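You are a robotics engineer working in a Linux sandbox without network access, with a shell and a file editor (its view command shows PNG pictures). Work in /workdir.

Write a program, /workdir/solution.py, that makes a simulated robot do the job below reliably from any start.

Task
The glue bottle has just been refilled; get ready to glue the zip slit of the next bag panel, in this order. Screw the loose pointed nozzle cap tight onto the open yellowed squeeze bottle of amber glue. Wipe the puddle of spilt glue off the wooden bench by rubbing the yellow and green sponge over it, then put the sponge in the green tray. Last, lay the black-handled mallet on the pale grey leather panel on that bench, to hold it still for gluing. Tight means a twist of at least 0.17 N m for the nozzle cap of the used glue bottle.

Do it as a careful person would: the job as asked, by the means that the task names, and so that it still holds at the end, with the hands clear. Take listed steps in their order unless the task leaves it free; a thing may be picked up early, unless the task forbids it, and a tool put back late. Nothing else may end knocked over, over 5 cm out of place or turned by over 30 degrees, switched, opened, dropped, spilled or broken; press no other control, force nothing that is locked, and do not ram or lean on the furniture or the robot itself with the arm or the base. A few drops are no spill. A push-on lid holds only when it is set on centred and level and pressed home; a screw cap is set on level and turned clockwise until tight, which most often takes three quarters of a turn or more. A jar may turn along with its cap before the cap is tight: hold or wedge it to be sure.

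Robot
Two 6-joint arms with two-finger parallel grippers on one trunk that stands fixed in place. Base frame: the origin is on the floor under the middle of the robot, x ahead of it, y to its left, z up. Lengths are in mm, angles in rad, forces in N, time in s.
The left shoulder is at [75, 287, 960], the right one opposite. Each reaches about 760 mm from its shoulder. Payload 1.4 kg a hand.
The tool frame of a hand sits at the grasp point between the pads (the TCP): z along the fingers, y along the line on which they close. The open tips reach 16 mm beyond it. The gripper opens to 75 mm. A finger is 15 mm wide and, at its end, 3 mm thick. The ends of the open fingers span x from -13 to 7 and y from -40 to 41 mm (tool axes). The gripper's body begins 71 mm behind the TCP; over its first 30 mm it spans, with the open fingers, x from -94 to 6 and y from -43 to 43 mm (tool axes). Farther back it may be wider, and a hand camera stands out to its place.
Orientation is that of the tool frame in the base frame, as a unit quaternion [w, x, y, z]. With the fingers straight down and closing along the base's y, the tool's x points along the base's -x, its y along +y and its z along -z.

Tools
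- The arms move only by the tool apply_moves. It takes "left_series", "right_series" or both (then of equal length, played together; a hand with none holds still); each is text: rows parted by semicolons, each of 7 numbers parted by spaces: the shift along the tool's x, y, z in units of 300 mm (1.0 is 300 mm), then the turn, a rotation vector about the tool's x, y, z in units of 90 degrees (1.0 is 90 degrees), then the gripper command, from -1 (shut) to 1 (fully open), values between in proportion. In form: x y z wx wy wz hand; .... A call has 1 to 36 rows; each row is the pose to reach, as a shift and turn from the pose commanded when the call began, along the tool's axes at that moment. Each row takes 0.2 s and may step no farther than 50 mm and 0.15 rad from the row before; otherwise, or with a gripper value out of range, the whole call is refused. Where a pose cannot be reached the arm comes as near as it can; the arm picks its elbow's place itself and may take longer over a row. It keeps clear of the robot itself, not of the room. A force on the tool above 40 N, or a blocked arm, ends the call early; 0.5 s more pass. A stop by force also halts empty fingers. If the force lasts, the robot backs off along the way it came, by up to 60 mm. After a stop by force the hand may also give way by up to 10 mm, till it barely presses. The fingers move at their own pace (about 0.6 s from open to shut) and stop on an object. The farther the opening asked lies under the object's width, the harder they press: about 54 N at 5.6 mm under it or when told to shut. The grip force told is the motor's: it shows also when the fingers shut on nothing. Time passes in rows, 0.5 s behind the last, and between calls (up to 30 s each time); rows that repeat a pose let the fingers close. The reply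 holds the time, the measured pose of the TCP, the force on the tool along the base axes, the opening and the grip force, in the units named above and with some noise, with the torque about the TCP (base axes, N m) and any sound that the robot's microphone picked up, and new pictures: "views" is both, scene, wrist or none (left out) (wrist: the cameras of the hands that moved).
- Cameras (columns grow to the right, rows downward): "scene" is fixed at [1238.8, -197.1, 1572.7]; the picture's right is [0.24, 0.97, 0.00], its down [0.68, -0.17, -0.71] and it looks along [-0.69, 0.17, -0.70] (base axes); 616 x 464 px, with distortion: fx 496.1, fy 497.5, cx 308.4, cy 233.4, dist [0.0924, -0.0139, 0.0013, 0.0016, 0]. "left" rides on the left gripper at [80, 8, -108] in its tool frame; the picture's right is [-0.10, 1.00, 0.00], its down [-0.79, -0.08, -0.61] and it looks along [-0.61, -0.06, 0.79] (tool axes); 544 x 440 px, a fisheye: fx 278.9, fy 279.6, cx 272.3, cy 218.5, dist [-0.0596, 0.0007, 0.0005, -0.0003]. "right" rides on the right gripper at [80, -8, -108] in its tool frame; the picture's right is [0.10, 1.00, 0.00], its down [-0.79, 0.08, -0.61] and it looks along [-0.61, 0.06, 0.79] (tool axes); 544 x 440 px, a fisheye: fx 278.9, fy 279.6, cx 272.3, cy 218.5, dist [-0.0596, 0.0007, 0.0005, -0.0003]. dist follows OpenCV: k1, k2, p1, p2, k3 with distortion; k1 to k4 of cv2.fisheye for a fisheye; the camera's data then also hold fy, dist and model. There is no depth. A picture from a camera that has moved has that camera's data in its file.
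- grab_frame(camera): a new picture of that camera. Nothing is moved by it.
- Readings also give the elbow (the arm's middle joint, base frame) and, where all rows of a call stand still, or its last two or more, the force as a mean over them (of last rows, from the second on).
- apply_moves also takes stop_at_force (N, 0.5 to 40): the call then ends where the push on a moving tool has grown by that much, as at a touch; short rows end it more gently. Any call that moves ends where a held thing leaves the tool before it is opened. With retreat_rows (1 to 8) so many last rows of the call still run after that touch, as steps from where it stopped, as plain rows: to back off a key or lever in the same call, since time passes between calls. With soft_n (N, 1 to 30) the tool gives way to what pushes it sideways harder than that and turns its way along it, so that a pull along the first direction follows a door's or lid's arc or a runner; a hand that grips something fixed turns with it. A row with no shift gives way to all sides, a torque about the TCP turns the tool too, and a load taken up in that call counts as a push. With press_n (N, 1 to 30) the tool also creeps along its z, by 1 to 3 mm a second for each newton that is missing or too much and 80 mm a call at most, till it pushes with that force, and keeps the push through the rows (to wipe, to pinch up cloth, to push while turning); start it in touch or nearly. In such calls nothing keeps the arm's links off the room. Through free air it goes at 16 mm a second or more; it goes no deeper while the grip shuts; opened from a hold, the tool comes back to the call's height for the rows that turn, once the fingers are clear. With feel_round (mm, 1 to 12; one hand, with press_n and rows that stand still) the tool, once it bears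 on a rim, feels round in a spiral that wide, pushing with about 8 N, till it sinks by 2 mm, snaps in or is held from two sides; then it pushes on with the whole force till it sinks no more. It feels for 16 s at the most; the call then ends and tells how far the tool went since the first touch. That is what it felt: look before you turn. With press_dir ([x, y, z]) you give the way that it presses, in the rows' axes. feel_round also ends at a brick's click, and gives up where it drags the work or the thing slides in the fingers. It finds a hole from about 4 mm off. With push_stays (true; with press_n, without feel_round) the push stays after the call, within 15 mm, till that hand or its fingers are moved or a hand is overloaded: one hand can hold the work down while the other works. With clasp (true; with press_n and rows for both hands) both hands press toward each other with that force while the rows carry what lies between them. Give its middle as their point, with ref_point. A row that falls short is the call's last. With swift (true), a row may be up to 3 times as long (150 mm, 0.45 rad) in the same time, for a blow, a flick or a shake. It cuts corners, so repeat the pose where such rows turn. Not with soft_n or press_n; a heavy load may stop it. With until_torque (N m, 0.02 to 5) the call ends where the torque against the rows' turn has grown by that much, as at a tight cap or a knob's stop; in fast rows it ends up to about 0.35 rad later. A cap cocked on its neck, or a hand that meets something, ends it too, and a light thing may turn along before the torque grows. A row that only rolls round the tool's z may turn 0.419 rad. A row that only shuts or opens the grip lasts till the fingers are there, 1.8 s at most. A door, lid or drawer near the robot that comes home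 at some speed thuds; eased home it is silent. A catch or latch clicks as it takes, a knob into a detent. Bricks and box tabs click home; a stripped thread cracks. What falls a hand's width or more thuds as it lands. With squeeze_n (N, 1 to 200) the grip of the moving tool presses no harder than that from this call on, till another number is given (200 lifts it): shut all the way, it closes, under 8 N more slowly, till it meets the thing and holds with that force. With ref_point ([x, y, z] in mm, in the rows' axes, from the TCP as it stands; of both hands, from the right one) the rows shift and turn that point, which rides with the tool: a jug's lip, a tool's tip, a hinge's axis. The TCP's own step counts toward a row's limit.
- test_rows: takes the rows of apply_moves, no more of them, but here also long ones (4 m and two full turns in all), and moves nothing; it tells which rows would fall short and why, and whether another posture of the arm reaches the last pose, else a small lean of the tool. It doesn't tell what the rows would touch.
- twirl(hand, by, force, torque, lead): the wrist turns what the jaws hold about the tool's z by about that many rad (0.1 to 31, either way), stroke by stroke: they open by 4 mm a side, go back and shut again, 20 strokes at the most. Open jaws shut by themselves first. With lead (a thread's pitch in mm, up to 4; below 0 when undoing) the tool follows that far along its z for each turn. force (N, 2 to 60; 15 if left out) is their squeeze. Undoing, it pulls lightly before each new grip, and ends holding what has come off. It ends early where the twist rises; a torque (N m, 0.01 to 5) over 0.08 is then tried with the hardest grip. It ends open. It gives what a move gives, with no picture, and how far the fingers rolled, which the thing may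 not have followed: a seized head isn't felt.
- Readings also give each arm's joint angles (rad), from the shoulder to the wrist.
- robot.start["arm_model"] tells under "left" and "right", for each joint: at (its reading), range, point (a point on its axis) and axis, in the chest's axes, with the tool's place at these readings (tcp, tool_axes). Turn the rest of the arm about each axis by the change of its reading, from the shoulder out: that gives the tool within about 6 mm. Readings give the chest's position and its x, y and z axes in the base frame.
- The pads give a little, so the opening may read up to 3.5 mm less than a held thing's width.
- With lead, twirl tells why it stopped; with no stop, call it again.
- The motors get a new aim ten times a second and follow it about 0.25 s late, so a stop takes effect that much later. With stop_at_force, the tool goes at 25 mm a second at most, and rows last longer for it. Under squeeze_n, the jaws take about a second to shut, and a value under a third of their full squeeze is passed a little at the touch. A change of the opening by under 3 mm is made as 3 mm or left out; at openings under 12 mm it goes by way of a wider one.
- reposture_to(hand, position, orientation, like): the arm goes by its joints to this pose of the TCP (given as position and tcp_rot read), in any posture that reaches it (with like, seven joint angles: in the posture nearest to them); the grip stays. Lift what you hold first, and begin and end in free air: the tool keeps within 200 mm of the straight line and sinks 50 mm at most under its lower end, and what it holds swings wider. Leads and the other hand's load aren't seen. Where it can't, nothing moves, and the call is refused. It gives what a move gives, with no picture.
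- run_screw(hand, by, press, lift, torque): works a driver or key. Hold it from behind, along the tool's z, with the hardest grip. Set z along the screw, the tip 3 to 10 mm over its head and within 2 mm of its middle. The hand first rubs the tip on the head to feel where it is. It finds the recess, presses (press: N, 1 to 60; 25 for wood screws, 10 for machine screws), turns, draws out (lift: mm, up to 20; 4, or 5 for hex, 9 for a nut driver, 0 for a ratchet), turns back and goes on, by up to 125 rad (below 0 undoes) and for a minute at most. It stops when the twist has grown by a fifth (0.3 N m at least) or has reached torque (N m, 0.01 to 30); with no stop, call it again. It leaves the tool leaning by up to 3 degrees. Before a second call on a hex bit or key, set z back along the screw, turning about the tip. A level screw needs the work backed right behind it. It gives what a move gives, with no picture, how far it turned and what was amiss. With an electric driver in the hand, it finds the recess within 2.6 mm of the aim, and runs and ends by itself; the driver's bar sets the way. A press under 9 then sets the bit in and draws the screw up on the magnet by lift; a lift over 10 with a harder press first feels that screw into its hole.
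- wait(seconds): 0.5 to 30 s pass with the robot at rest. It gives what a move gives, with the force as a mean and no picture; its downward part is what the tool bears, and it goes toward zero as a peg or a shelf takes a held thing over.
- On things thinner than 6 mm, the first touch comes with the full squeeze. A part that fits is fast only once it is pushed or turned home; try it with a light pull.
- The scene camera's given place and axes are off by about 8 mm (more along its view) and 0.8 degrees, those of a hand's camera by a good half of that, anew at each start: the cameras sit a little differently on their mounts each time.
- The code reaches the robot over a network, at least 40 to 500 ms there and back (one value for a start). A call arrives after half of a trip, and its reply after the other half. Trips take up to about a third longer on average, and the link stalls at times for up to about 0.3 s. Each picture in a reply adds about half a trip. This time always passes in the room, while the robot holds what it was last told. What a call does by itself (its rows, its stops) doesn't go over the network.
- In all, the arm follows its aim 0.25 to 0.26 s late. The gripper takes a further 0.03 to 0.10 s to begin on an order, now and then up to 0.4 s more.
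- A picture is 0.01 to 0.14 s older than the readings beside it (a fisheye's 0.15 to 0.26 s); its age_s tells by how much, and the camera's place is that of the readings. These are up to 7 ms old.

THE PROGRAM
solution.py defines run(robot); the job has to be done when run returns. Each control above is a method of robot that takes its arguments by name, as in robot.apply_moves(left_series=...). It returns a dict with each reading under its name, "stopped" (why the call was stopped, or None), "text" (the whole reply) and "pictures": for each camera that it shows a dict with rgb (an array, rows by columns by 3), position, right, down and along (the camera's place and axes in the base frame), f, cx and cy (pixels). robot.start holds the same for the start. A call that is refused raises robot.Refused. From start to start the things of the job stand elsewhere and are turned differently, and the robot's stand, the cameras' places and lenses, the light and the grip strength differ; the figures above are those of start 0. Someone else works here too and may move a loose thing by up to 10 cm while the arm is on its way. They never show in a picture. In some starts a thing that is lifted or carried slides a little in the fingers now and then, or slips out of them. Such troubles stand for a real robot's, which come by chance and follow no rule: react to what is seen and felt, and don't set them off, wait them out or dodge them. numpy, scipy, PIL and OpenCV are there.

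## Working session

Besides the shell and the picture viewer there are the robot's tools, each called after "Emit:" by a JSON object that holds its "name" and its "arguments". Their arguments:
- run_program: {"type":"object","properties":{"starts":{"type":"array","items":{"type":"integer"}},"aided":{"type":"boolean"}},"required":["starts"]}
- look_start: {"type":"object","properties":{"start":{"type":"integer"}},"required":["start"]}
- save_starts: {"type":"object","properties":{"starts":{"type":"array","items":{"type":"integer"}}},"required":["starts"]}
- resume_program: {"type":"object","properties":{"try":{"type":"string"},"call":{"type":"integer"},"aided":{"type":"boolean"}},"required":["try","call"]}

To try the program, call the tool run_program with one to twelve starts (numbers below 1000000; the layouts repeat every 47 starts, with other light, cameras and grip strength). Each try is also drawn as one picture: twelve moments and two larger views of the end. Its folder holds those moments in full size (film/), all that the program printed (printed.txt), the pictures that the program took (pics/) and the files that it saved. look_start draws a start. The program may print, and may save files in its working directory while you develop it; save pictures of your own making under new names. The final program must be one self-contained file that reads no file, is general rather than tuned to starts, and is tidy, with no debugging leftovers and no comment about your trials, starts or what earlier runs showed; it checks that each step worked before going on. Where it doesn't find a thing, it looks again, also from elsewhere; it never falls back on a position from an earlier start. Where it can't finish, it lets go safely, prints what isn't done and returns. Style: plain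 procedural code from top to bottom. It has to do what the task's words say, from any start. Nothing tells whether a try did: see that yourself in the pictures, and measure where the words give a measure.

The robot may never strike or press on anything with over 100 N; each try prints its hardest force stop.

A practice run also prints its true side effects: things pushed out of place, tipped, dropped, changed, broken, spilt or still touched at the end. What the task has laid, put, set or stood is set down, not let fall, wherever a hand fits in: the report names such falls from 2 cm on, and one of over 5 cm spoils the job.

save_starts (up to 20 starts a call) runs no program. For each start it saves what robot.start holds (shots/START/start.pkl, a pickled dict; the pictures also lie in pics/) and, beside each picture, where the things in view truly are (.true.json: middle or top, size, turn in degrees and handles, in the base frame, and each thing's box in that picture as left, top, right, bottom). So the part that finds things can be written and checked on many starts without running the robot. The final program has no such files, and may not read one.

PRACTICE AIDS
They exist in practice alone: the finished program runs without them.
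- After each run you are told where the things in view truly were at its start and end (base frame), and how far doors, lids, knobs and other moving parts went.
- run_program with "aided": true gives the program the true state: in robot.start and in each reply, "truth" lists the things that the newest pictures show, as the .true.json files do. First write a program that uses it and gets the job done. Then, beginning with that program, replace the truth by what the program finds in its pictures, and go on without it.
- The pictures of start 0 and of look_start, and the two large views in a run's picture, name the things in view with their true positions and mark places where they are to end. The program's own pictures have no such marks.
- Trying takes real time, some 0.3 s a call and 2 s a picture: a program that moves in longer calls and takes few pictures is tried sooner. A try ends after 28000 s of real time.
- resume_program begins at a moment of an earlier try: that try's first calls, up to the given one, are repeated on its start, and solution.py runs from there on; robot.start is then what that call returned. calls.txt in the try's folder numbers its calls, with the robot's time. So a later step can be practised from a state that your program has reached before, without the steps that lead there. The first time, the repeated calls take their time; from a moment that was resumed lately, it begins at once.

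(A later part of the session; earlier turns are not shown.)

```bash
cd /workdir && ls && wc -l src/*.py && cat src/g_steps.py
```

```text
__pycache__
build.sh
old
pics
runs
shots
solution.py
src
start0
tmp
   313 src/a_core.py
    97 src/b_body.py
   130 src/c_move.py
   154 src/d_look.py
    30 src/dev.py
    69 src/devrun.py
   349 src/e_find.py
    22 src/exp.py
    47 src/exp_cap.py
    23 src/exp_head.py
    62 src/exp_twist.py
   351 src/f_plan.py
   535 src/g_steps.py
    33 src/hook1.py
    25 src/hook2.py
    24 src/hook3.py
    25 src/hook4.py
     6 src/hook5.py
     3 src/hook6.py
  2298 total


# ---------------------------------------------------------------- taking and putting

# The squeeze in N for each thing, and the least and most opening in mm that tell it is properly held.
GRIPS = {"cap": (60, 27.5, 34), "bottle": (20, 50, 68), "sponge": (15, 22, 62), "mallet": (200, 9, 34)}
BOTTLE_WEIGHT, MALLET_WEIGHT = 2.0, 4.0
TIGHT = 0.28                       # N m beyond the wrist's friction: the 0.17 asked for and a margin for noise


def look_both(arm):
    """Views from the hand's camera and the scene's; from the hand's alone if it cannot be located."""
    view = look(arm)
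    return [view, look_from_scene()] if view.located else [view]


def look_for(arm, *names):
    """Look for these things again. Tells how much has changed round the hand, in mm."""
    return check_on(names, look_both(arm))


def lower(arm, grasp, place, heights):
    """Steer down over a place, unless something stops the hand. Tells by how many mm the tool ends over its goal."""
    before = np.inf
    for height in heights:
        steer(arm, *pose_for(grasp, place, height))
        above = tool_pose(arm)[0][2] - pose_for(grasp, place, height)[0][2]
        if above > max(8, before + 3):
            break
        before = above
    return tool_pose(arm)[0][2] - pose_for(grasp, place)[0][2]


def rise(arm, height=70):
    """Draw the hand straight up out of where it is, as far as the arm reaches."""
    poses = [raised(*tool_pose(arm), h) for h in (8, 20, 32, 45, 70) if h <= height]
    poses = list(itertools.takewhile(lambda pose: joints_for(arm, *pose, 0.02) is not None, poses))
    if poses:
        drive(arm, poses)


def holds(arm, name):
    return GRIPS[name][1] <= opening(arm) <= GRIPS[name][2]


def shut_on(arm, grasp):
    """Close the fingers on a thing, which from then on counts as part of the hand, held as the hand really stands."""
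    set_grip(arm, 0, grasp.firmness * GRIPS[grasp.name][0])
    thing, (p, R) = world.things.pop(grasp.name), tool_pose(arm)
    foot, tilt = (at(thing.xy, thing.base) - p) @ R, rotvec(pose_for(grasp, thing)[1].T @ R)[1]
    foot[1] = -grasp.p @ grasp.R[:, 1]
    arm.load, arm.source = copy.copy(grasp), thing
    arm.load.R = grasp.R @ turn([0, tilt, 0])
    arm.load.p = -arm.load.R @ foot
    if grasp.width and not holds(arm, grasp.name):
        let_go(arm, thing)
        world.tried.append(grasp)
        raise Trouble(f"the fingers did not close properly on the {grasp.name}")


def take(arm, name, choose):
    """Grasp a thing as choose() says, looking again on the way down in case it has been moved."""
    for _ in range(4):
        thing, grasp = known(name), choose()
        if not grasp:
            raise Trouble(f"the {arm.name} hand has no way to grasp the {name}")
        set_grip(arm, grasp.width)
        travel(arm, *pose_for(grasp, thing, 70))
        if look_for(arm, name) > 25 or pick_cost(arm, grasp, thing) == np.inf:
            continue
        lower(arm, grasp, thing, (55, 42))
        if look_for(arm, name) > 15:
            rise(arm, 32)
            continue
        if lower(arm, grasp, thing, (30, 20, 10, 4, 0, 0)) > (4 if name == "cap" else 6):
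            world.tried.append(grasp)
            raise Trouble(f"the fingers met something on the way down to the {name}")
        if grasp.deep:
            drive(arm, [pose_for(grasp, thing, -4)], press=1)
        return shut_on(arm, grasp)
    raise Trouble(f"the {name} does not stay where it was seen")


def held_place(arm):
    """Where the held thing is, going by the tool's pose."""
    p, R = tool_pose(arm)
    Z = R @ arm.load.R.T
    foot = p - Z @ arm.load.p
    return make_place(foot[:2], direction(Z[:, 0]), foot[2] - BENCH)


def let_go(arm, place):
    """Open the fingers on a thing that stands at a place."""
    grasp, arm.load, arm.burden = arm.load, None, 0.0
    yaw = place.yaw if SYMMETRY[grasp.name] else 0.0
    world.things[grasp.name] = SimpleNamespace(name=grasp.name, xy=place.xy, yaw=yaw, base=place.base)
    set_grip(arm, grasp.width)


def check_hold(arm):
    if not holds(arm, arm.load.name):
        raise Trouble(f"the {arm.load.name} has slipped in the fingers")


def set_down(arm, place):
    """Lower the held thing from over a place till it rests there, let go and draw back."""
    heights = [height for height in (50, 35) if height < held_place(arm).base - place.base] + [20, 10, 4, 1]
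    if lower(arm, arm.load, place, heights) > 20:
        raise Trouble(f"the {arm.load.name} met something on the way down")
    arm.burden = 0.0
    drive(arm, [pose_for(arm.load, place)], press=1)
    now = held_place(arm)
    let_go(arm, make_place(now.xy, now.yaw, place.base))
    rise(arm)


def carry_over(arm, onto, choose, height=70):
    """Bring the held thing over the place that choose() gives on another thing, which may get moved meanwhile."""
    for _ in range(4):
        place = choose()
        if not place:
            raise Trouble(f"the {arm.load.name} cannot be brought to the {onto}")
        travel(arm, *pose_for(arm.load, place, height))
        check_hold(arm)
        if look_for(arm, onto) < 15:
            return choose() or place
    raise Trouble(f"the {onto} does not stay where it was seen")


def slide(arm, places):
    """Slide the held thing over the bench through these places, and leave it there."""
    grasp = arm.load
    poses = [pose_for(grasp, place) for place in places]
    drive(arm, [pose for a, b in zip(poses, poses[1:]) for pose in between(a, b, 14)], press=1, rub=2, step=14)
    steer(arm, *poses[-1])
    now = held_place(arm)
    let_go(arm, make_place(now.xy, now.yaw, places[-1].base))
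    rise(arm)
    look_for(arm, grasp.name)


def pick_up(arm, lifts, slides):
    """Take a thing by the best of the lifts, after sliding it over the bench if none is good where it lies."""
    name, plan = lifts[0].name, SimpleNamespace(way=None)

    def choose():
        lift, excess = best_lift(arm, lifts, known(name))
        bearable = 20 if known(name).base else 4.5          # a slide on the panel might drag it along
        found = excess > bearable and best_slide(arm, lifts, slides)
        grasp, plan.way = found or (lift, None)
        return grasp

    for _ in range(5):
        take(arm, name, choose)
        if not plan.way:
            return
        slide(arm, plan.way)
    raise Trouble(f"the {name} could not be slid to where it can be lifted")


def usable(grasps, later_cost):
    """The grasps that can go on to do what is needed, with the cost of that added."""
    for grasp in grasps:
        grasp.cost += later_cost(grasp)
    least = min(grasp.cost for grasp in grasps)
    if least == np.inf:
        raise Trouble("no grasp reaches the place where the thing is needed")
    return [grasp for grasp in grasps if grasp.cost < least + 12]


# ---------------------------------------------------------------- the cap

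def cap_in_hand(arm, view):
    """Where a view from the hand shows the held cap's foot, in the tool's frame."""
    p, R = view.p - view.R @ arm.lens_R.T @ arm.lens_p, view.R @ arm.lens_R.T
    frame, view = R @ arm.load.R.T, copy.copy(view)
    view.free = np.ones_like(view.light)
    return (fit_round([view], CAP, p - frame @ arm.load.p, 6, frame, frame.T[:2])[0] - p) @ R


def check_cap_on(views):
    if not cap_on_bottle(views):
        raise Trouble("the cap is not seen on the bottle")


def centre_on_cap(views):
    """Refine the capped bottle's place by the cap's outline. Tells the cap's height."""
    check_cap_on(views)
    foot = fit_round(views, CAP, at(known("bottle").xy, CAP_FOOT + 3), 8, ways=np.eye(3))[0]
    known("bottle").xy = known("cap").xy = foot[:2]
    return foot[2] - BENCH


def cap_stroke(arm, leans):
    """The hand's lean, its first yaw and the sweep of the best stroke for turning the cap on the bottle."""
    other = other_arm(arm)
    cost, lean, first, sweep = best_stroke({lean: bodies_round_cap(arm, lean) for lean in leans},
                                           twin_bodies(other, true_joints(other), own_balls(other)))
    if cost == np.inf:
        raise Trouble("there is no room to turn the cap")
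    return lean, first, sweep


def find_neck(arm, place):
    """Lower the held cap over the neck, trying a little aside if it lands on the rim. Tells how high it sits."""
    middle = place.xy
    for aside in ((0, 0), (-2, 0), (2, 0), (0, 2), (0, -2), (-4, 0), (4, 0)):
        place.xy = middle + spin(aside, direction(-tool_pose(arm)[1][:, 0]))
        seat = lower(arm, arm.load, place, (22, 18, 15, 12, 8, 4, 2))
        if seat < 9:
            return seat
        drive(arm, [pose_for(arm.load, place, 22)])
    raise Trouble("the cap did not go over the neck")


def set_cap_on(arm):
    """Put the cap on the bottle's neck and give it a first turn."""
    lean = cap_stroke(arm, (14, 24, 32))[0]
    pick_up(arm, cap_grasps(arm, [lean]), cap_grasps(arm, (-12, 0, 14, 30, 45)))
    grasp = arm.load
    gripped = cap_in_hand(arm, snap(arm))
    grasp.p = (grasp.p - grasp.R @ gripped) / 2
    rise(arm)

    def check_grasp(view):
        check_hold(arm)
        if np.linalg.norm(cap_in_hand(arm, view) - gripped) > 2.5:
            raise Trouble("the cap has slid in the fingers")

    def neck():
        return facing(grasp, known("bottle").xy, cap_stroke(arm, [lean])[1], CAP_FOOT)

    aim = carry_over(arm, "bottle", neck, 34)
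    lower(arm, grasp, aim, (30, 26))
    view = look(arm)
    check_grasp(view)
    if refind("bottle", [view]) > 2:                 # one view alone can mistake the clear bottle's outline
        refind("bottle", [view, look_from_scene()])
    start, sweep = neck(), min(3.3, cap_stroke(arm, [lean])[2])
    if np.linalg.norm(start.xy - aim.xy) > 8:
        raise Trouble("the bottle has moved")
    seat = find_neck(arm, start)
    check_grasp(snap(arm))
    turns = [make_place(start.xy, start.yaw - angle, CAP_FOOT + seat) for angle in np.arange(0, sweep, 0.1)]
    drive(arm, [pose_for(grasp, turns[0])], press=12)
    drive(arm, [pose_for(grasp, place) for place in turns[1:]], press=12)
    drive(arm, [pose_for(grasp, turns[-1], -1)])
    let_go(arm, make_place(start.xy, 0, CAP_FOOT))
    world.screwed = sweep
    rise(arm, 45)


def hold_bottle(arm, other):
    """Grasp the bottle's body from the side. The camera sees no bench from there, so it looks from above first."""
    bottle = known("bottle")
    set_grip(arm, 75)
    for _ in range(4):
        grasp = best_hold(arm, other)
        if not grasp:
            raise Trouble("the left hand has no way to hold the bottle")
        yaw = direction(grasp.R[:, 2])
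        R = hand_axes(yaw, np.radians(50))
        spots = [at(bottle.xy - back * heading(yaw), 190) for back in (150, 190, 230, 270)]
        travel(arm, next((p for p in spots if joints_for(arm, p, R) is not None), spots[-1]), R)
        views = look_both(arm)
        if check_on(["bottle"], views) < 15:
            break
    known("cap").base = centre_on_cap(views)
    travel(arm, *pose_for(grasp, bottle, 70))
    lower(arm, grasp, bottle, (55, 42))
    centre_on_cap([sort_pixels(snap(arm)), look_from_scene()])
    world.tried.append(grasp)
    if lower(arm, grasp, bottle, (30, 20, 12, 5, 0, 0)) > 6:
        raise Trouble("the fingers met something on the way down to the bottle")
    set_grip(arm, 0, GRIPS["bottle"][0])
    if not holds(arm, "bottle"):
        raise Trouble("the fingers did not close properly on the bottle")


def read_twist(arm):
    """The torque against a clockwise turn, as the motors tell it."""
    return world.read[arm.name + "_torque"][2]


def screw_down(arm):
    """Turn the cap on the held bottle, stroke by stroke, till it resists with TIGHT in two grips running."""
    lean, first, sweep = cap_stroke(arm, TURNING_LEANS)
    grasp, sweep, cap = turning_grasp(lean), min(sweep, 1.7), known("cap")

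    def pose(angle, height=0.0):
        return pose_for(grasp, make_place(cap.xy, first - angle, CAP_FOOT), height)

    def swing(start, end, press=0.0):
        drive(arm, [pose(a) for a in np.linspace(start, end, 2 + int(abs(end - start) / 0.11))[1:]], press)

    def regrip(start, end):
        drive(arm, [pose(start)])
        set_grip(arm, 40)
        swing(start, end)
        steer(arm, *pose(end))
        if abs(tool_pose(arm)[0][2] - pose(end)[0][2]) > 2.5:
            steer(arm, *pose(end))
        set_grip(arm, 0, GRIPS["cap"][0])
        if not holds(arm, "cap"):
            raise Trouble("the fingers did not close properly on the cap")

    set_grip(arm, grasp.width)
    travel(arm, *pose(0, 34))
    fit_upright(cap, look_both(arm), 8)
    if lower(arm, grasp, make_place(cap.xy, first, CAP_FOOT), (34, 24, 14, 6, 0, 0)) > 6:
        raise Trouble("the fingers met something on the way down to the cap")
    twists = []
    for start in np.arange(4) * sweep / 4:          # an empty stroke shows the wrist's own friction
        swing(start, start + sweep / 4)
        twists.append(read_twist(arm))
    angle, turned, firm_grips = sweep, 0.0, 0
    while firm_grips < 2:
        if turned > 4 * np.pi:
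            raise Trouble("the cap turns without getting tight")
        regrip(angle, 0)
        angle, firm = 0.0, False
        while angle < sweep - 0.04 and not firm:
            lately = max(twists[-3:]) - np.median(twists)
            step = min(0.3 if lately < 0.07 else 0.12 if lately < 0.15 else 0.05, 0.1 + turned, sweep - angle)
            swing(angle, angle + step, press=5)
            angle, turned, world.screwed = angle + step, turned + step, world.screwed + step
            twists.append(read_twist(arm))
            firm = twists[-1] - np.percentile(twists, 40) > TIGHT
        firm_grips = firm_grips + 1 if firm else 0
    if world.screwed < 2 * np.pi:
        while world.screwed > -1:
            regrip(angle, sweep)
            swing(sweep, 0)
            angle, world.screwed = 0.0, world.screwed - sweep
        world.screwed = 0.0
        raise Trouble("the cap jammed too early and has been undone")
    drive(arm, [tool_pose(arm)])
    set_grip(arm, grasp.width)
    rise(arm, 32)


def shift_off_puddle(arm):
    """Set the held bottle a little aside if it stands so close to the glue that it is in the sponge's way."""
    bottle, (p, R) = known("bottle"), tool_pose(arm)
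    if world.puddle is None or cdist([bottle.xy], world.puddle).min() > 44:
        return
    others = [thing for thing in world.things.values() if thing.name not in ("bottle", "cap")]
    for skew in np.radians((0, -25, 25, -50, 50)):
        shift = np.r_[28 * heading(direction(bottle.xy - world.puddle.mean(0)) + skew), 0]
        foot = np.array([[*at(bottle.xy, 0) + shift, 32]])
        hand_gap = room(arm, [(p + shift, R)], own_balls(arm), ("bottle", "cap"))
        if hand_gap > 8 and all(gap_to(foot, thing) > 8 for thing in others):
            arm.burden = BOTTLE_WEIGHT
            drive(arm, [(p + 4 * UP, R)] + [(p + part * shift + 8 * UP, R) for part in (0, 0.3, 0.7, 1)])
            steer(arm, p + shift + 4 * UP, R)
            steer(arm, p + shift + UP, R)
            arm.burden = 0.0
            drive(arm, [(p + shift, R)], press=1)
            bottle.xy = known("cap").xy = bottle.xy + (tool_pose(arm)[0] - p)[:2]
            return


def tighten_cap():
    """Set the cap on with the right hand, and screw it down while the left one holds the bottle."""
    left, right = world.arms["left"], world.arms["right"]
    if not capped():
        set_cap_on(right)
    go_to_lookout(right)
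    hold_bottle(left, right)
    screw_down(right)
    go_to_lookout(right)
    shift_off_puddle(left)
    set_grip(left, 75)
    rise(left)
    go_to_lookout(left, 0)
    views = look_both(left)
    refind("bottle", views)
    check_cap_on(views)


# ---------------------------------------------------------------- the spill and the sponge

def hold_sponge(arm, later_cost):
    if not arm.load:
        pick_up(arm, usable(sponge_lifts(), later_cost), sponge_slides())
        rise(arm)
        check_hold(arm)


def rub(arm, starts):
    """Press the sponge down at each of these places and rub it inward and back, so that no glue is pushed outward."""
    grasp = arm.load
    for start in starts:
        travel(arm, *pose_for(grasp, start, 70))
        check_hold(arm)
        if start is starts[0] and look_for(arm) > 10:
            return
        if lower(arm, grasp, start, (45, 30, 18, 8, 0)) > 15:
            raise Trouble("the sponge met something on the way down")
        end = stroke_from(arm, grasp, start) or start
        here, there = pose_for(grasp, start), pose_for(grasp, end)
        drive(arm, [here] * 3, press=4)
        drive(arm, between(here, there, 6) + between(there, here, 6) + between(here, there, 6), press=4, rub=2)
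        rise(arm, 45)


def glue_left(arm):
    """The places in and round the puddle at which the hand's camera or the scene's shows glue."""
    xy = lattice(world.puddle.mean(0), 130, 2.0).reshape(-1, 2)
    xy = xy[cdist(xy, world.puddle[::7]).min(1) < 45]
    travel(arm, *best_lookout(arm, xy[::23]))
    view = look(arm)
    go_to_lookout(arm)
    left = xy[np.any([glue_shown([view], xy) > 0.1 for view in [view] * view.located + [look_from_scene()]], 0)]
    return left[(cdist(left, left) < 4.5).sum(1) > 4]


def wipe_spill():
    """Rub the sponge over the glue till the cameras show none, or only a trace that it cannot get at."""
    arm = world.arms["left"]
    if world.puddle is None:
        raise Trouble("the puddle has not been found")
    shares = {}

    def later_cost(grasp):
        lean = round(grasp.R[2, 2], 2)
        if lean not in shares:
            shares[lean] = best_wipe(arm, grasp)[1]
        return 40 * (1 - shares[lean]) + best_spot_in_tray(arm, grasp)[1]

    for rounds_left in range(5, -1, -1):
        world.glue = glue_left(arm)
        if not len(world.glue) or not rounds_left:
            break
        hold_sponge(arm, later_cost)
        starts, share = best_wipe(arm, arm.load)
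        if share < 0.15:
            break
        rub(arm, starts)
    if len(world.glue) > 0.08 * len(world.puddle):
        raise Trouble("some glue is still on the bench")
    if len(world.glue):
        print(f"A trace of glue, about {4 * len(world.glue)} square mm, could not be wiped up.")


def sponge_in_tray(views):
    """Whether any of the views shows the sponge's yellow foam inside the green tray."""
    xy = known("tray").xy + spin(lattice(0, 66, 2.0), known("tray").yaw)
    return any((votes([view], "foam", xy, 14) > 0.3).sum() > 80 for view in views)


def store_sponge():
    """Set the sponge down in the middle of the tray."""
    arm = world.arms["left"]
    if arm.load or "sponge" in world.things:
        hold_sponge(arm, lambda grasp: best_spot_in_tray(arm, grasp)[1])
        set_down(arm, carry_over(arm, "tray", lambda: best_spot_in_tray(arm, arm.load)[0]))
    views = [look(arm), look_from_scene()]
    go_to_lookout(arm)
    world.things.pop("sponge", None)
    if not sponge_in_tray(views + [look(arm)]):
        raise Trouble("the sponge is not in the tray")


# ---------------------------------------------------------------- the mallet

def lay_mallet():
    """Lay the mallet along the panel. Over the panel it is kept low, so that it cannot fall far onto the leather."""
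    arm = world.arms["right"]
    rests = rests_on_panel()
    pick_up(arm, usable(mallet_lifts(), lambda grasp: best_rest(arm, grasp, rests)[1]), mallet_slides())
    arm.burden = MALLET_WEIGHT
    rise(arm, 32 if arm.source.base else 70)
    check_hold(arm)
    set_down(arm, carry_over(arm, "panel", lambda: best_rest(arm, arm.load, rests_on_panel())[0], 32))
    go_to_lookout(arm, 1)
    views = [look(arm), look_from_scene()]
    go_to_lookout(arm)
    refind("panel", views)
    refind("mallet", views)
    if overhang(known("mallet")) > 12:
        raise Trouble("the mallet does not lie fully on the panel")


# ---------------------------------------------------------------- the job

def free_hand(arm):
    """Put back what the hand still holds, open it and draw it clear."""
    if arm.load and opening(arm) < 5:
        arm.load, arm.burden = None, 0.0
    if arm.load:
        rise(arm, 20)
        travel(arm, *pose_for(arm.load, arm.source, 70))
        set_down(arm, arm.source)
    else:
        set_grip(arm, max(46, arm.spread))
        rise(arm, 45)
    go_to_lookout(arm)


def free_hands():
    """Free both hands; one that cannot be freed at once gets more turns after the other."""
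    waiting = [world.arms["right"], world.arms["left"]] * 3
    while waiting:
        arm = waiting.pop(0)
        with contextlib.suppress(Trouble, world.robot.Refused):
            free_hand(arm)
            waiting = [other for other in waiting if other is not arm]


def attempt(step):
    """Do a step. If it goes wrong, free the hands, look where everything is now and begin it again."""
    for tries_left in range(4, -1, -1):
        try:
            return step()
        except (Trouble, world.robot.Refused) as trouble:
            print(f"{trouble}; " + ("trying again" if tries_left else "giving up"))
            free_hands()
            if not tries_left:
                raise
            look_round()


def run(robot):
    set_up(robot)
    steps = [(tighten_cap, "screwing the cap tight"), (wipe_spill, "wiping up the glue"),
             (store_sponge, "putting the sponge in the tray"), (lay_mallet, "laying the mallet on the panel")]
    try:
        attempt(lambda: take_stock(survey()))
        while steps:
            attempt(steps[0][0])
            steps.pop(0)
        print("Done: cap tight, spill wiped, sponge in the tray, mallet on the panel.")
    except (Trouble, robot.Refused) as trouble:
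        print(f"Stopped because {trouble}. Not done: {', '.join(text for _, text in steps)}.")
```

```bash
cd /workdir && cat src/d_look.py src/e_find.py
```

```text
# ---------------------------------------------------------------- looking

# Where each hand looks over the bench from, as x, y, yaw and lean in degrees. It rests at the last place.
LOOKOUTS = {"left": [(400, 80, -25, 12), (500, 220, 10, 28), (380, 380, 0, 10)],
            "right": [(400, -100, 25, 12), (520, -220, -10, 30), (400, -440, -5, 12)]}


def go_to_lookout(arm, index=-1):
    x, y, yaw, lean = LOOKOUTS[arm.name][index]
    travel(arm, at([x, y], 235), hand_axes(np.radians(yaw), np.radians(lean)))


def view_of(reply, name):
    """The view from a reply's picture, with both arms' postures at that moment. A heavy load may have slid."""
    view = make_view(reply["pictures"][name], name)
    view.bodies = {arm.name: (read_joints(arm), own_balls(arm, 9 if arm.burden else 0)) for arm in world.arms.values()}
    return view


def snap(arm):
    """A picture from the hand's camera, posed by the arm's readings."""
    view = view_of(world.robot.grab_frame(camera=arm.name), arm.name)
    view.q = read_joints(arm)
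    view.p, view.R = camera_pose(arm, *tool_pose(arm))
    return view


def learn_bias(arm, view):
    """Change the joints' bias, as little as will do, so that the readings agree with a located view."""
    shift = read_pose(arm)[0] - chain(arm, read_joints(arm))[0]

    def gaps(x):
        p, R = chain(arm, view.q + arm.bias + x / 200)[:2]
        return np.r_[pose_gap(view.p, view.R, *camera_pose(arm, p + shift, R)), 0.08 * x]

    arm.bias = arm.bias + least_squares(gaps, np.zeros(6)).x / 200


def look(arm):
    """A located picture from the hand's camera; it also brings the arm's bias up to date."""
    view = snap(arm)
    if locate(view):
        learn_bias(arm, view)
    return sort_pixels(view)


def look_from_scene():
    view = view_of(world.robot.grab_frame(camera="scene"), "scene")
    view.p, view.R, view.located = world.scene.p, world.scene.R, True
    return sort_pixels(view)


def fingertip(red, guess):
    """The pixel of the dark fingertip that points up the picture near a guess; None unless it is a clean wedge."""
    u0, v0 = int(guess[0]) - 40, int(guess[1]) - 30
    patch = cv2.resize(red[v0:v0 + 76, u0:u0 + 81], None, fx=4, fy=4, interpolation=cv2.INTER_CUBIC)
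    dark = patch < np.mean(np.percentile(patch, [5, 80]))
    n, labels, stats, _ = cv2.connectedComponentsWithStats(dark.astype(np.uint8))
    if n < 2:
        return None
    rows, columns = np.nonzero(labels == 1 + stats[1:, cv2.CC_STAT_AREA].argmax())
    depth = rows - rows.min()
    middle, widths = columns[depth < 12].mean(), np.bincount(depth, minlength=64)[8:64] - np.arange(8, 64)
    stray = (np.abs(columns - middle) > depth + 12)[depth < 64]
    if rows.min() < 8 or widths.min() < -3 or widths.max() > 25 or stray.any():
        return None
    return np.array([u0 + (middle + 0.5) / 4 - 0.5, v0 + rows.min() / 4 - 0.5])


def find_camera_mount(arm, views):
    """Place the hand's camera on the tool by where it sees its own open fingertips.

    Only the fingers are dark in all of its views. While other dark things cling to them, it swings for more views.
    """
    def tips_from(lens_p):
        return to_pixels(views[0], (OPEN_TIPS - lens_p) @ arm.lens_R)

    p, R = tool_pose(arm)
    for swing in (-0.3, 0.3, -0.6, 0.6, -0.9, 0):
        red = np.max([view.rgb[..., 0] for view in views], 0).astype(np.float32)
        tips = [fingertip(red, guess) for guess in tips_from(arm.lens_p)]
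        if all(tip is not None for tip in tips):
            arm.lens_p = least_squares(lambda lens_p: (tips_from(lens_p) - tips).ravel(), arm.lens_p).x
            return
        travel(arm, p, about_up(swing) @ R)
        views = views + [snap(arm)]
    raise Trouble(f"the {arm.name} camera does not show its fingertips")


def adjust_survey(views):
    """Refine the poses of all survey pictures and the arms' biases together, then redraw the map."""
    grains = [grain_of(view) for view in views]
    links = []
    for i, j in itertools.combinations(range(len(views)), 2):
        here, there = match_grain(*grains[i], *grains[j], 4, 24)
        if len(here) > 5:
            links.append((i, j, rays_to(views[i], here), rays_to(views[j], there)))
    arms = list(world.arms.values())

    def gaps(x):
        x = x.reshape(-1, 6)
        poses = [nudged(view.p, view.R, d) for view, d in zip(views, x)]
        scale = np.mean([(view.p[2] - BENCH) / (p[2] - BENCH) for view, (p, _) in zip(views, poses)])
        out = [scale * (on_bench(a, *poses[i]) - on_bench(b, *poses[j])).ravel() for i, j, a, b in links]
        out = [np.sign(e) * np.sqrt(np.log1p((e / 0.5) ** 2)) for e in out] + [0.1 * x[0]]
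        for arm, bias in zip(arms, x[-2:]):
            out.append(bias / 8)
            out += [1.5 * pose_gap(*pose, *camera_pose(arm, *chain(arm, view.q + bias / 200)[:2]))
                    for view, pose in zip(views, poses) if view.name == arm.name]
        return np.concatenate(out)

    start = np.r_[np.zeros(6 * len(views)), 200 * arms[0].bias, 200 * arms[1].bias]
    x = least_squares(gaps, start, ftol=1e-5, max_nfev=25).x.reshape(-1, 6)
    for arm, bias in zip(arms, x[-2:]):
        arm.bias = bias / 200
    world.weight = np.zeros_like(world.weight)
    for view, d in zip(views, x):
        view.p, view.R = nudged(view.p, view.R, d)
        add_to_map(view)


def set_up(robot):
    world.robot = robot
    note(robot.start)
    world.arms = {name: make_arm(name, robot.start) for name in ("left", "right")}
    world.scene = view_of(robot.start, "scene")


def survey():
    """Look over the bench with all three cameras, map its grain and calibrate both arms."""
    world.grain, world.weight = grain_of(world.scene)
    waiting = []
    for arm in world.arms.values():
        views = []
        for index in range(3):
            go_to_lookout(arm, index)
            views.append(snap(arm))
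        find_camera_mount(arm, views + [make_view(world.robot.start["pictures"][arm.name], arm.name)])
        waiting += views
    done = [world.scene]
    for widely in (False, True, False, True):
        for view in [view for view in waiting if not view.located]:
            arm = world.arms[view.name]
            view.p, view.R = camera_pose(arm, *chain(arm, view.q + arm.bias)[:2])
            if locate(view) or (widely and locate(view, True)):
                learn_bias(arm, view)
                add_to_map(view)
                done.append(view)
    if {view.name for view in done} != {"scene", "left", "right"}:
        raise Trouble("the hand cameras could not be located over the bench")
    adjust_survey(done)
    return [sort_pixels(view) for view in done]


# ---------------------------------------------------------------- finding the things

# Outlines of the turned things, as (height, long radius, short radius).
BOTTLE = np.array([(0, 27, 23.3), (5.5, 31.8, 27.6), (84.5, 32, 28.1), (89.5, 28.5, 24.8), (101, 15.3, 14.5),
                   (102.5, 12.5, 12.5), (118, 11.8, 11.8)])
CAP = np.array([(0, 15.8, 15.8), (15, 15.5, 15.5), (15.5, 6, 6), (23, 5.5, 5.5), (67, 2, 2)], float)
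MALLET_HEAD = np.array([(0, 10.5, 10.5), (1.5, 13.3, 13.3), (5, 15, 15), (80, 15, 15), (83.5, 13.3, 13.3),
                        (85, 10.5, 10.5)])
MALLET_GRIP = np.array([(0, 8, 8), (35, 11.3, 11.3), (70, 11.8, 11.8), (130, 9.5, 9.5), (134, 7, 7)])


def contour(view, shape, foot, frame):
    """Points on the silhouette of a turned thing, their pixels, and the normals there."""
    def radii(heights):
        return (np.interp(heights, shape[:, 0], shape[:, k], 1e-3, 1e-3) for k in (1, 2))

    heights, angle = np.union1d(shape[:, 0], np.arange(0, shape[-1, 0], 2.0)), np.arange(0, 2 * np.pi, 0.04)
    a, b = radii(heights)
    X = np.stack([np.outer(a, np.cos(angle)), np.outer(b, np.sin(angle)), np.outer(heights, angle ** 0)], -1)
    X, tangent = X.reshape(-1, 3), (np.roll(X, -1, 1) - np.roll(X, 1, 1)).reshape(-1, 3)
    for steps in (np.array([0.7, 2]), np.arange(3, 130, 2.0)):
        on_ray = X[:, None] + unit(X - (view.p - foot) @ frame)[:, None] * np.r_[steps, -steps][:, None]
        a, b = radii(on_ray[..., 2])
        keep = np.hypot(on_ray[..., 0] / a, on_ray[..., 1] / b).min(1) > 0.999
        X, tangent = X[keep], tangent[keep]
    X, tangent = X @ frame.T + foot, tangent @ frame.T
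    uv = project(view, X)
    normal = unit((project(view, X + tangent) - project(view, X - tangent))[:, ::-1] * [1, -1])
    first = np.unique(np.round(uv / 2).astype(int), axis=0, return_index=True)[1]
    return X[first], uv[first], normal[first]


def edge_table(view, uv, normal, offsets):
    """How clearly the colour changes across each of these points, at each offset along its normal."""
    if not hasattr(view, "colour"):
        log = np.log(view.rgb.astype(np.float32) + 12)
        view.colour = cv2.GaussianBlur(np.dstack([log[..., 1], 2 * (log[..., 0] - log[..., 1]),
                                                  2 * (log[..., 1] - log[..., 2])]), (0, 0), 0.7)
    spots = uv[:, None] + normal[:, None] * offsets[:, None]
    across, along = normal[:, None], normal[:, None, ::-1] * [1, -1]
    change = sum(sample(view.colour, spots + across + s * along) - sample(view.colour, spots - across + s * along)
                 for s in (-1, 0, 1)) / 3
    strength = np.linalg.norm(change, axis=-1)
    return strength / (0.06 + cv2.dilate(strength.astype(np.float32), np.ones((1, 25), np.uint8)))


def unhidden(view, uv):
    return sample(view.free, uv) > 0.9


def fit_round(views, shape, foot, reach, frame=np.eye(3), ways=np.eye(3)[:2]):
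    """Shift a round thing along these ways till its silhouettes lie on edges. Gives its foot and the fit, 0 to 1."""
    foot, offsets = np.array(foot, float), np.arange(-30, 30.01, 0.25)
    for span in (reach, min(reach, 2.0)):
        steps = np.linspace(-span, span, 33 if len(ways) < 3 else 17)
        shifts = np.array(list(itertools.product(steps, repeat=len(ways)))) @ ways
        total, count = 0, 0
        for view in views:
            X, uv, normal = contour(view, shape, foot, frame)
            keep = unhidden(view, uv)
            X, uv, normal = X[keep], uv[keep], normal[keep]
            if len(X):
                rate = np.stack([((project(view, X + e) - uv) * normal).sum(1) for e in np.eye(3)])
                index = np.clip(np.round((shifts @ rate - offsets[0]) / 0.25), 0, len(offsets) - 1).astype(int)
                total = total + edge_table(view, uv, normal, offsets)[np.arange(len(X)), index].sum(1)
                count += len(X)
        if count < 20:
            return foot, 0.0
        foot = foot + shifts[total.argmax()]
    return foot, total.max() / count


# How it looks from above: (colour, height, blocks that show it, width of the band round them that does not).
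LOOKS = {"bottle": [("amber", height, [(0, 0, 30, 30, 30, 0)], 14) for height in (3, 25, 50, 75)],
         "cap": [("pale", 15, [(0, 0, 15, 15, 15, 0)], 14), ("other", 8, [(0, 0, 17, 17, 17, 0)], 14),
                 ("other", 36, [(0, 0, 3, 3, 3, 0)], 0)],
         "sponge": [("green", 28, BLOCKS["sponge"], 12)],
         "tray": [("green", 24, BLOCKS["tray"], 14)],
         "panel": [("pale", 4, BLOCKS["panel"], 14)],
         "mallet": [("solid", 15, BLOCKS["mallet"], 12), ("dark", 13, BLOCKS["mallet"][2:], 10)]}
SYMMETRY = {"bottle": 0, "cap": 0, "sponge": np.pi, "tray": np.pi / 2, "panel": np.pi, "mallet": 2 * np.pi}


def sort_pixels(view):
    """Class the view's pixels by colour, and note which of them the robot does not hide."""
    red, yellow, light = view.red, view.yellow, view.light
    kinds = {"green": red < -0.35, "dark": (light < -0.9) & (red > -0.35), "glue": (red > 0.11) & (yellow > 0.28),
             "pale": (yellow < -0.12) & (red > -0.35) & (light > -0.7),
             "amber": (light + yellow.clip(None, 0) < -0.16) & (light > -1.25) & (red > -0.12) & (yellow < 0.25),
             "other": (np.abs(red) > 0.09) | (np.abs(yellow) > 0.11) | (light < -0.45), "any": np.isfinite(light),
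             "foam": (red > -0.25) & (yellow > 0.1)}
    kinds["solid"] = kinds["other"] & ~(kinds["pale"] & (light > -0.5))
    view.kinds = {kind: 2 * mask.astype(np.float32) - 1 for kind, mask in kinds.items()}
    rows, columns = np.indices(red.shape)
    field = view.fx * 0.97 if view.fisheye else np.inf
    view.free = (np.hypot(columns - view.cx, rows - view.cy) < field).astype(np.float32)
    for arm in world.arms.values():
        q, hand = view.bodies[arm.name]
        balls = body_balls(arm, q + arm.bias, hand)
        X = (balls[:, :3] - view.p) @ view.R
        for uv, radius, far, ahead in zip(to_pixels(view, X), balls[:, 3], np.linalg.norm(X, axis=1), X[:, 2]):
            if far > radius + 30 and ahead > 0:
                cv2.circle(view.free, (int(uv[0]), int(uv[1])), int(view.fx * (radius + 3) / far + 3), 0, -1)
    return view


def votes(views, kind, xy, height):
    """How far the views agree, -1 to 1, that these places at that height show that colour; 0 where none sees."""
    X = at(xy, height).astype(np.float32)
    total, weights = 0, 0.03
    for view in views:
        uv = project(view, X)
        pixel = ((X - view.p.astype(np.float32)) ** 2).sum(-1) / (view.fx * float(view.p[2] - BENCH - height))
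        weight = sample(view.free, uv) / (1 + (pixel / 2) ** 2)
        total, weights = total + weight * sample(view.kinds[kind], uv), weights + weight
    return total / weights


def lattice(middle, half, cell):
    x, y = (np.arange(-(h // cell), h // cell + 1) * cell for h in np.broadcast_to(half, 2))
    return (np.stack(np.meshgrid(x, y, indexing="ij"), -1) + middle).astype(np.float32)


def stencil(xy, blocks, band):
    """Weights that sum to 1 in size: above 0 on the blocks, below 0 in the band round them."""
    d = outside(xy, blocks).min(-1)
    inner, outer = np.clip(0.5 - d / 2, 0, 1), np.clip(0.5 + d / 2, 0, 1) * (d < band) * (band > 0)
    return ((inner / inner.sum() - outer / (outer.sum() + 1e-6)) / (2 if band else 1)).astype(np.float32)


def judged(name, views, xy, yaw):
    """A thing supposed at a place, with how much of it the views see and how well they bear it out."""
    size = max(np.hypot(abs(b[0]) + b[2], b[3]) for b in BLOCKS[name]) + 16
    own = lattice(0, size, 2.0)
    score, seen = 0, 0
    for kind, height, blocks, band in LOOKS[name]:
        weights = stencil(own, blocks, band) / len(LOOKS[name])
        spots = xy + spin(own[weights != 0], yaw)
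        score += votes(views, kind, spots, height) @ weights[weights != 0]
        seen += votes(views, "any", spots, height) @ np.abs(weights[weights != 0])
    return SimpleNamespace(name=name, xy=np.array(xy, float), yaw=yaw, base=0.0, fit=1.0, seen=seen,
                           score=score / (0.3 + 0.7 * seen))


def candidates(name, views, middle, half, count):
    """The places and turns at which the views look most like the thing, best first."""
    size = max(np.hypot(abs(b[0]) + b[2], b[3]) for b in BLOCKS[name]) + 16
    cell = 2.0 if size < 70 else 4.0
    xy, own = lattice(middle, half + size, cell), lattice(0, size, cell)
    layers = [votes(views, kind, xy, height) for kind, height, _, _ in LOOKS[name]]
    yaws = np.arange(0, SYMMETRY[name] + 1e-3, 14 / size)
    scores = np.array([sum(cv2.filter2D(layer, -1, stencil(spin(own, -yaw), *look[2:]), borderType=cv2.BORDER_CONSTANT)
                           for layer, look in zip(layers, LOOKS[name])) for yaw in yaws])
    best = np.where((np.abs(xy - middle) <= half).all(-1), scores.max(0), -np.inf)
    found = []
    for _ in range(count):
        i, j = np.unravel_index(best.argmax(), best.shape)
        found.append(judged(name, views, xy[i, j], yaws[scores[:, i, j].argmax()]))
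        best[np.linalg.norm(xy - xy[i, j], axis=-1) < 30] = -np.inf
    return found


def fit_flat(thing, views):
    """Refine the place and turn of a low thing till its outline lies on the edges of its colours."""
    own = lattice(0, 150, 2.0).reshape(-1, 2)
    parts = []
    for kind, height, blocks, _ in LOOKS[thing.name]:
        layer = cv2.GaussianBlur(votes(views, kind, lattice(thing.xy, 170, 1.0), height), (0, 0), 1.2)
        d = outside(own, blocks).min(-1)
        parts.append((layer, own[np.abs(d) < 6], -np.tanh(d[np.abs(d) < 6])))

    def misfit(x):
        return -sum((sample(layer, (spin(xy, thing.yaw + x[2] / 60) + x[:2] + 170)[:, ::-1]) * sign).mean()
                    for layer, xy, sign in parts)

    x = minimize(misfit, np.zeros(3), method="Nelder-Mead",
                 options=dict(initial_simplex=np.vstack([np.zeros(3), 3 * np.eye(3)]), xatol=0.1, fatol=1e-3)).x
    thing.xy, thing.yaw = thing.xy + x[:2], thing.yaw + x[2] / 60


def nearest_views(views, xy):
    """The three views that show a place most finely; those in which it is hidden come last."""
    def coarseness(view):
        shown = unhidden(view, project(view, [at(xy, height) for height in (0, 40, 80)])).mean()
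        return np.linalg.norm(view.p - at(xy, 0)) / view.fx / (shown + 0.01)

    return sorted(views, key=coarseness)[:3]


def fit_upright(thing, views, doubt=20):
    """Refine the place of the cap or the bottle, and the oval bottle's turn, by their silhouettes."""
    views = nearest_views(views, thing.xy)
    shape, foot, oval = (CAP if thing.name == "cap" else BOTTLE), at(thing.xy, thing.base), 0.0
    for reach, turns in ((doubt, [0]), (min(doubt, 6), (0, 60, 120)), (2.5, (0, -30, 30, -15, 15))):
        yaws = oval + np.radians(turns if thing.name == "bottle" else [0])
        fits = [(*fit_round(views, shape, foot, reach, about_up(yaw)), yaw) for yaw in yaws]
        foot, thing.fit, oval = max(fits, key=lambda fit: fit[1])
    thing.xy = foot[:2]


def fit_mallet(thing, views, doubt=30):
    """Refine the mallet's place by the silhouettes of its head and its grip."""
    views = nearest_views(views, thing.xy)
    for shifts in (lattice(0, [doubt, doubt / 2], 14.0).reshape(-1, 2), np.zeros((1, 2))):
        along, across, up = about_up(thing.yaw).T
        ways = np.array([along, across])
        ends = at(thing.xy, thing.base + 15) + (shifts - [109, 42.5]) @ ways
        heads = [fit_round(views, MALLET_HEAD, end, 8, np.c_[up, along, across], ways) for end in ends]
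        end, head_fit = max(heads, key=lambda fit: fit[1])
        head = end + 42.5 * across
        grip = head + 99 * along - 3.5 * up
        grip, grip_fit = fit_round(views, MALLET_GRIP, grip, 16, np.c_[across, up, along], ways[1:])
        thing.yaw += np.arctan2((grip - head) @ across, 166)
        thing.xy, thing.fit = head[:2] + 109 * heading(thing.yaw), (2 * head_fit + grip_fit) / 3


# ---------------------------------------------------------------- keeping track of the things

LEAST = {"bottle": 0.25, "cap": 0.6, "sponge": 0.55, "tray": 0.5, "panel": 0.62, "mallet": 0.3}   # score of a find
FITS = {"bottle": fit_upright, "cap": fit_upright, "mallet": fit_mallet}      # of the things known by their silhouettes
TRAY_FLOOR, PANEL_TOP = 3.0, 3.0
CAP_FOOT = 106.0                   # height of the screwed-on cap's lower edge
WHOLE_BENCH = np.array([600, -50]), np.array([330, 600])      # its middle and half its size


def known(name):
    if name not in world.things:
        raise Trouble(f"the {name} has not been found")
    return world.things[name]


def find(name, views, middle, half):
    """The thing as the views show it within half of a place, or None."""
    found = candidates(name, views, middle, half, 3 if name in FITS else 1)
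    found = [thing for thing in found if thing.score > LEAST[name]]
    for thing in found:
        FITS.get(name, fit_flat)(thing, views)
    return max((thing for thing in found if thing.fit > 0.55), key=lambda thing: thing.score + thing.fit, default=None)


def beyond(name, xy):
    """How far these places lie outside a flat thing, below 0 if they lie over it."""
    return outside(spin(xy - known(name).xy, -known(name).yaw), BLOCKS[name])[..., 0]


def in_place(thing, views):
    """The thing judged where it was last seen, and whether the views show it there."""
    same = judged(thing.name, views, thing.xy, thing.yaw)
    if thing.name not in FITS:
        return same, same.score > LEAST[thing.name]
    FITS[thing.name](same, views, 3)
    return same, same.fit > 0.55 and same.score > LEAST[thing.name] - 0.15


def move_to(thing, new):
    """Give a thing a new place. Tells the change in mm."""
    twist = wrapped(new.yaw - thing.yaw, SYMMETRY[thing.name] or 2 * np.pi)
    change = np.linalg.norm(new.xy - thing.xy) + 60 * abs(twist)
    thing.xy, thing.yaw = new.xy, thing.yaw + twist
    if thing.name == "bottle" and capped():
        world.things["cap"].xy = new.xy
    return change


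def refind(name, views):
    """Bring a thing's place up to date. Tells the change in mm."""
    thing = known(name)
    same, there = in_place(thing, views)
    new, margin = find(name, views, thing.xy, 130), 0.1 if name in FITS else 0.02
    if there and (not new or new.score + 2 * new.fit < same.score + 2 * same.fit + margin):
        new = same
    if not new:
        raise Trouble(f"the {name} is not where it was")
    return move_to(thing, new)


def capped():
    return "cap" in world.things and world.things["cap"].base > 50


def cap_on_bottle(views):
    """Whether a view that has the bottle's neck in plain sight shows the cap's outline there."""
    foot = at(known("bottle").xy, CAP_FOOT + 3)
    return any(fit_round([view], CAP, foot, 8, ways=np.eye(3))[1] > 0.58 for view in views
               if unhidden(view, contour(view, CAP, foot, np.eye(3))[1]).mean() > 0.7)


def check_on(names, views):
    """Find these things again, and any other that has plainly been moved. Tells the largest change in mm."""
    changes = [0.0] + [refind(name, views) for name in names]
    for thing in world.things.values():
        if thing.name not in names and (thing.name != "cap" or not capped()):
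            same, there = in_place(thing, views)
            new = None if there or same.seen < 0.6 else find(thing.name, views, thing.xy, 130)
            if new and new.seen > 0.6 and new.score + new.fit > same.score + same.fit + 0.3:
                changes.append(move_to(thing, new))
    return max(changes)


def glue_shown(views, xy):
    """The views' votes for glue at these places, without what the amber bottle hides."""
    views = copy.deepcopy(views)
    for view in views:
        for height in range(10, 110, 10):
            X = at(known("bottle").xy, height)
            radius = view.fx * 38 / np.linalg.norm(X - view.p)
            cv2.circle(view.free, tuple(int(c) for c in project(view, X)), int(radius), 0, -1)
    return votes(views, "glue", xy, 0)


def find_puddle(views):
    """Places 2 mm apart that cover the largest patch of glue on the bench, or None."""
    xy = lattice(*WHOLE_BENCH, 2.0)
    mask = (glue_shown(views, xy) > 0.2).astype(np.uint8)
    mask = cv2.morphologyEx(mask, cv2.MORPH_OPEN, np.ones((3, 3), np.uint8))
    mask = cv2.morphologyEx(mask, cv2.MORPH_CLOSE, np.ones((7, 7), np.uint8))
    count, labels, stats, _ = cv2.connectedComponentsWithStats(mask)
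    if count < 2 or stats[1:, cv2.CC_STAT_AREA].max() < 300:
        return None
    return xy[labels == 1 + stats[1:, cv2.CC_STAT_AREA].argmax()]


def take_stock(views):
    """Search the whole bench for everything."""
    world.things.pop("cap", None)
    for name in BLOCKS:
        thing = find(name, views, *WHOLE_BENCH)
        if thing:
            world.things[name] = thing
            if name in ("sponge", "mallet") and "panel" in world.things and beyond("panel", thing.xy) < 40:
                thing.base = PANEL_TOP
    if "bottle" not in world.things:
        return
    if (world.screwed or "cap" not in world.things) and cap_on_bottle(views):
        world.things["cap"] = SimpleNamespace(name="cap", xy=known("bottle").xy, yaw=0.0, base=CAP_FOOT)
    if world.puddle is None:
        world.puddle = world.glue = find_puddle(views)


def look_round():
    """Look over the whole bench again from all lookouts."""
    views = []
    for arm in world.arms.values():
        for index in range(3):
            go_to_lookout(arm, index)
            views.append(look(arm))
    take_stock([view for view in views if view.located] + [look_from_scene()])
```

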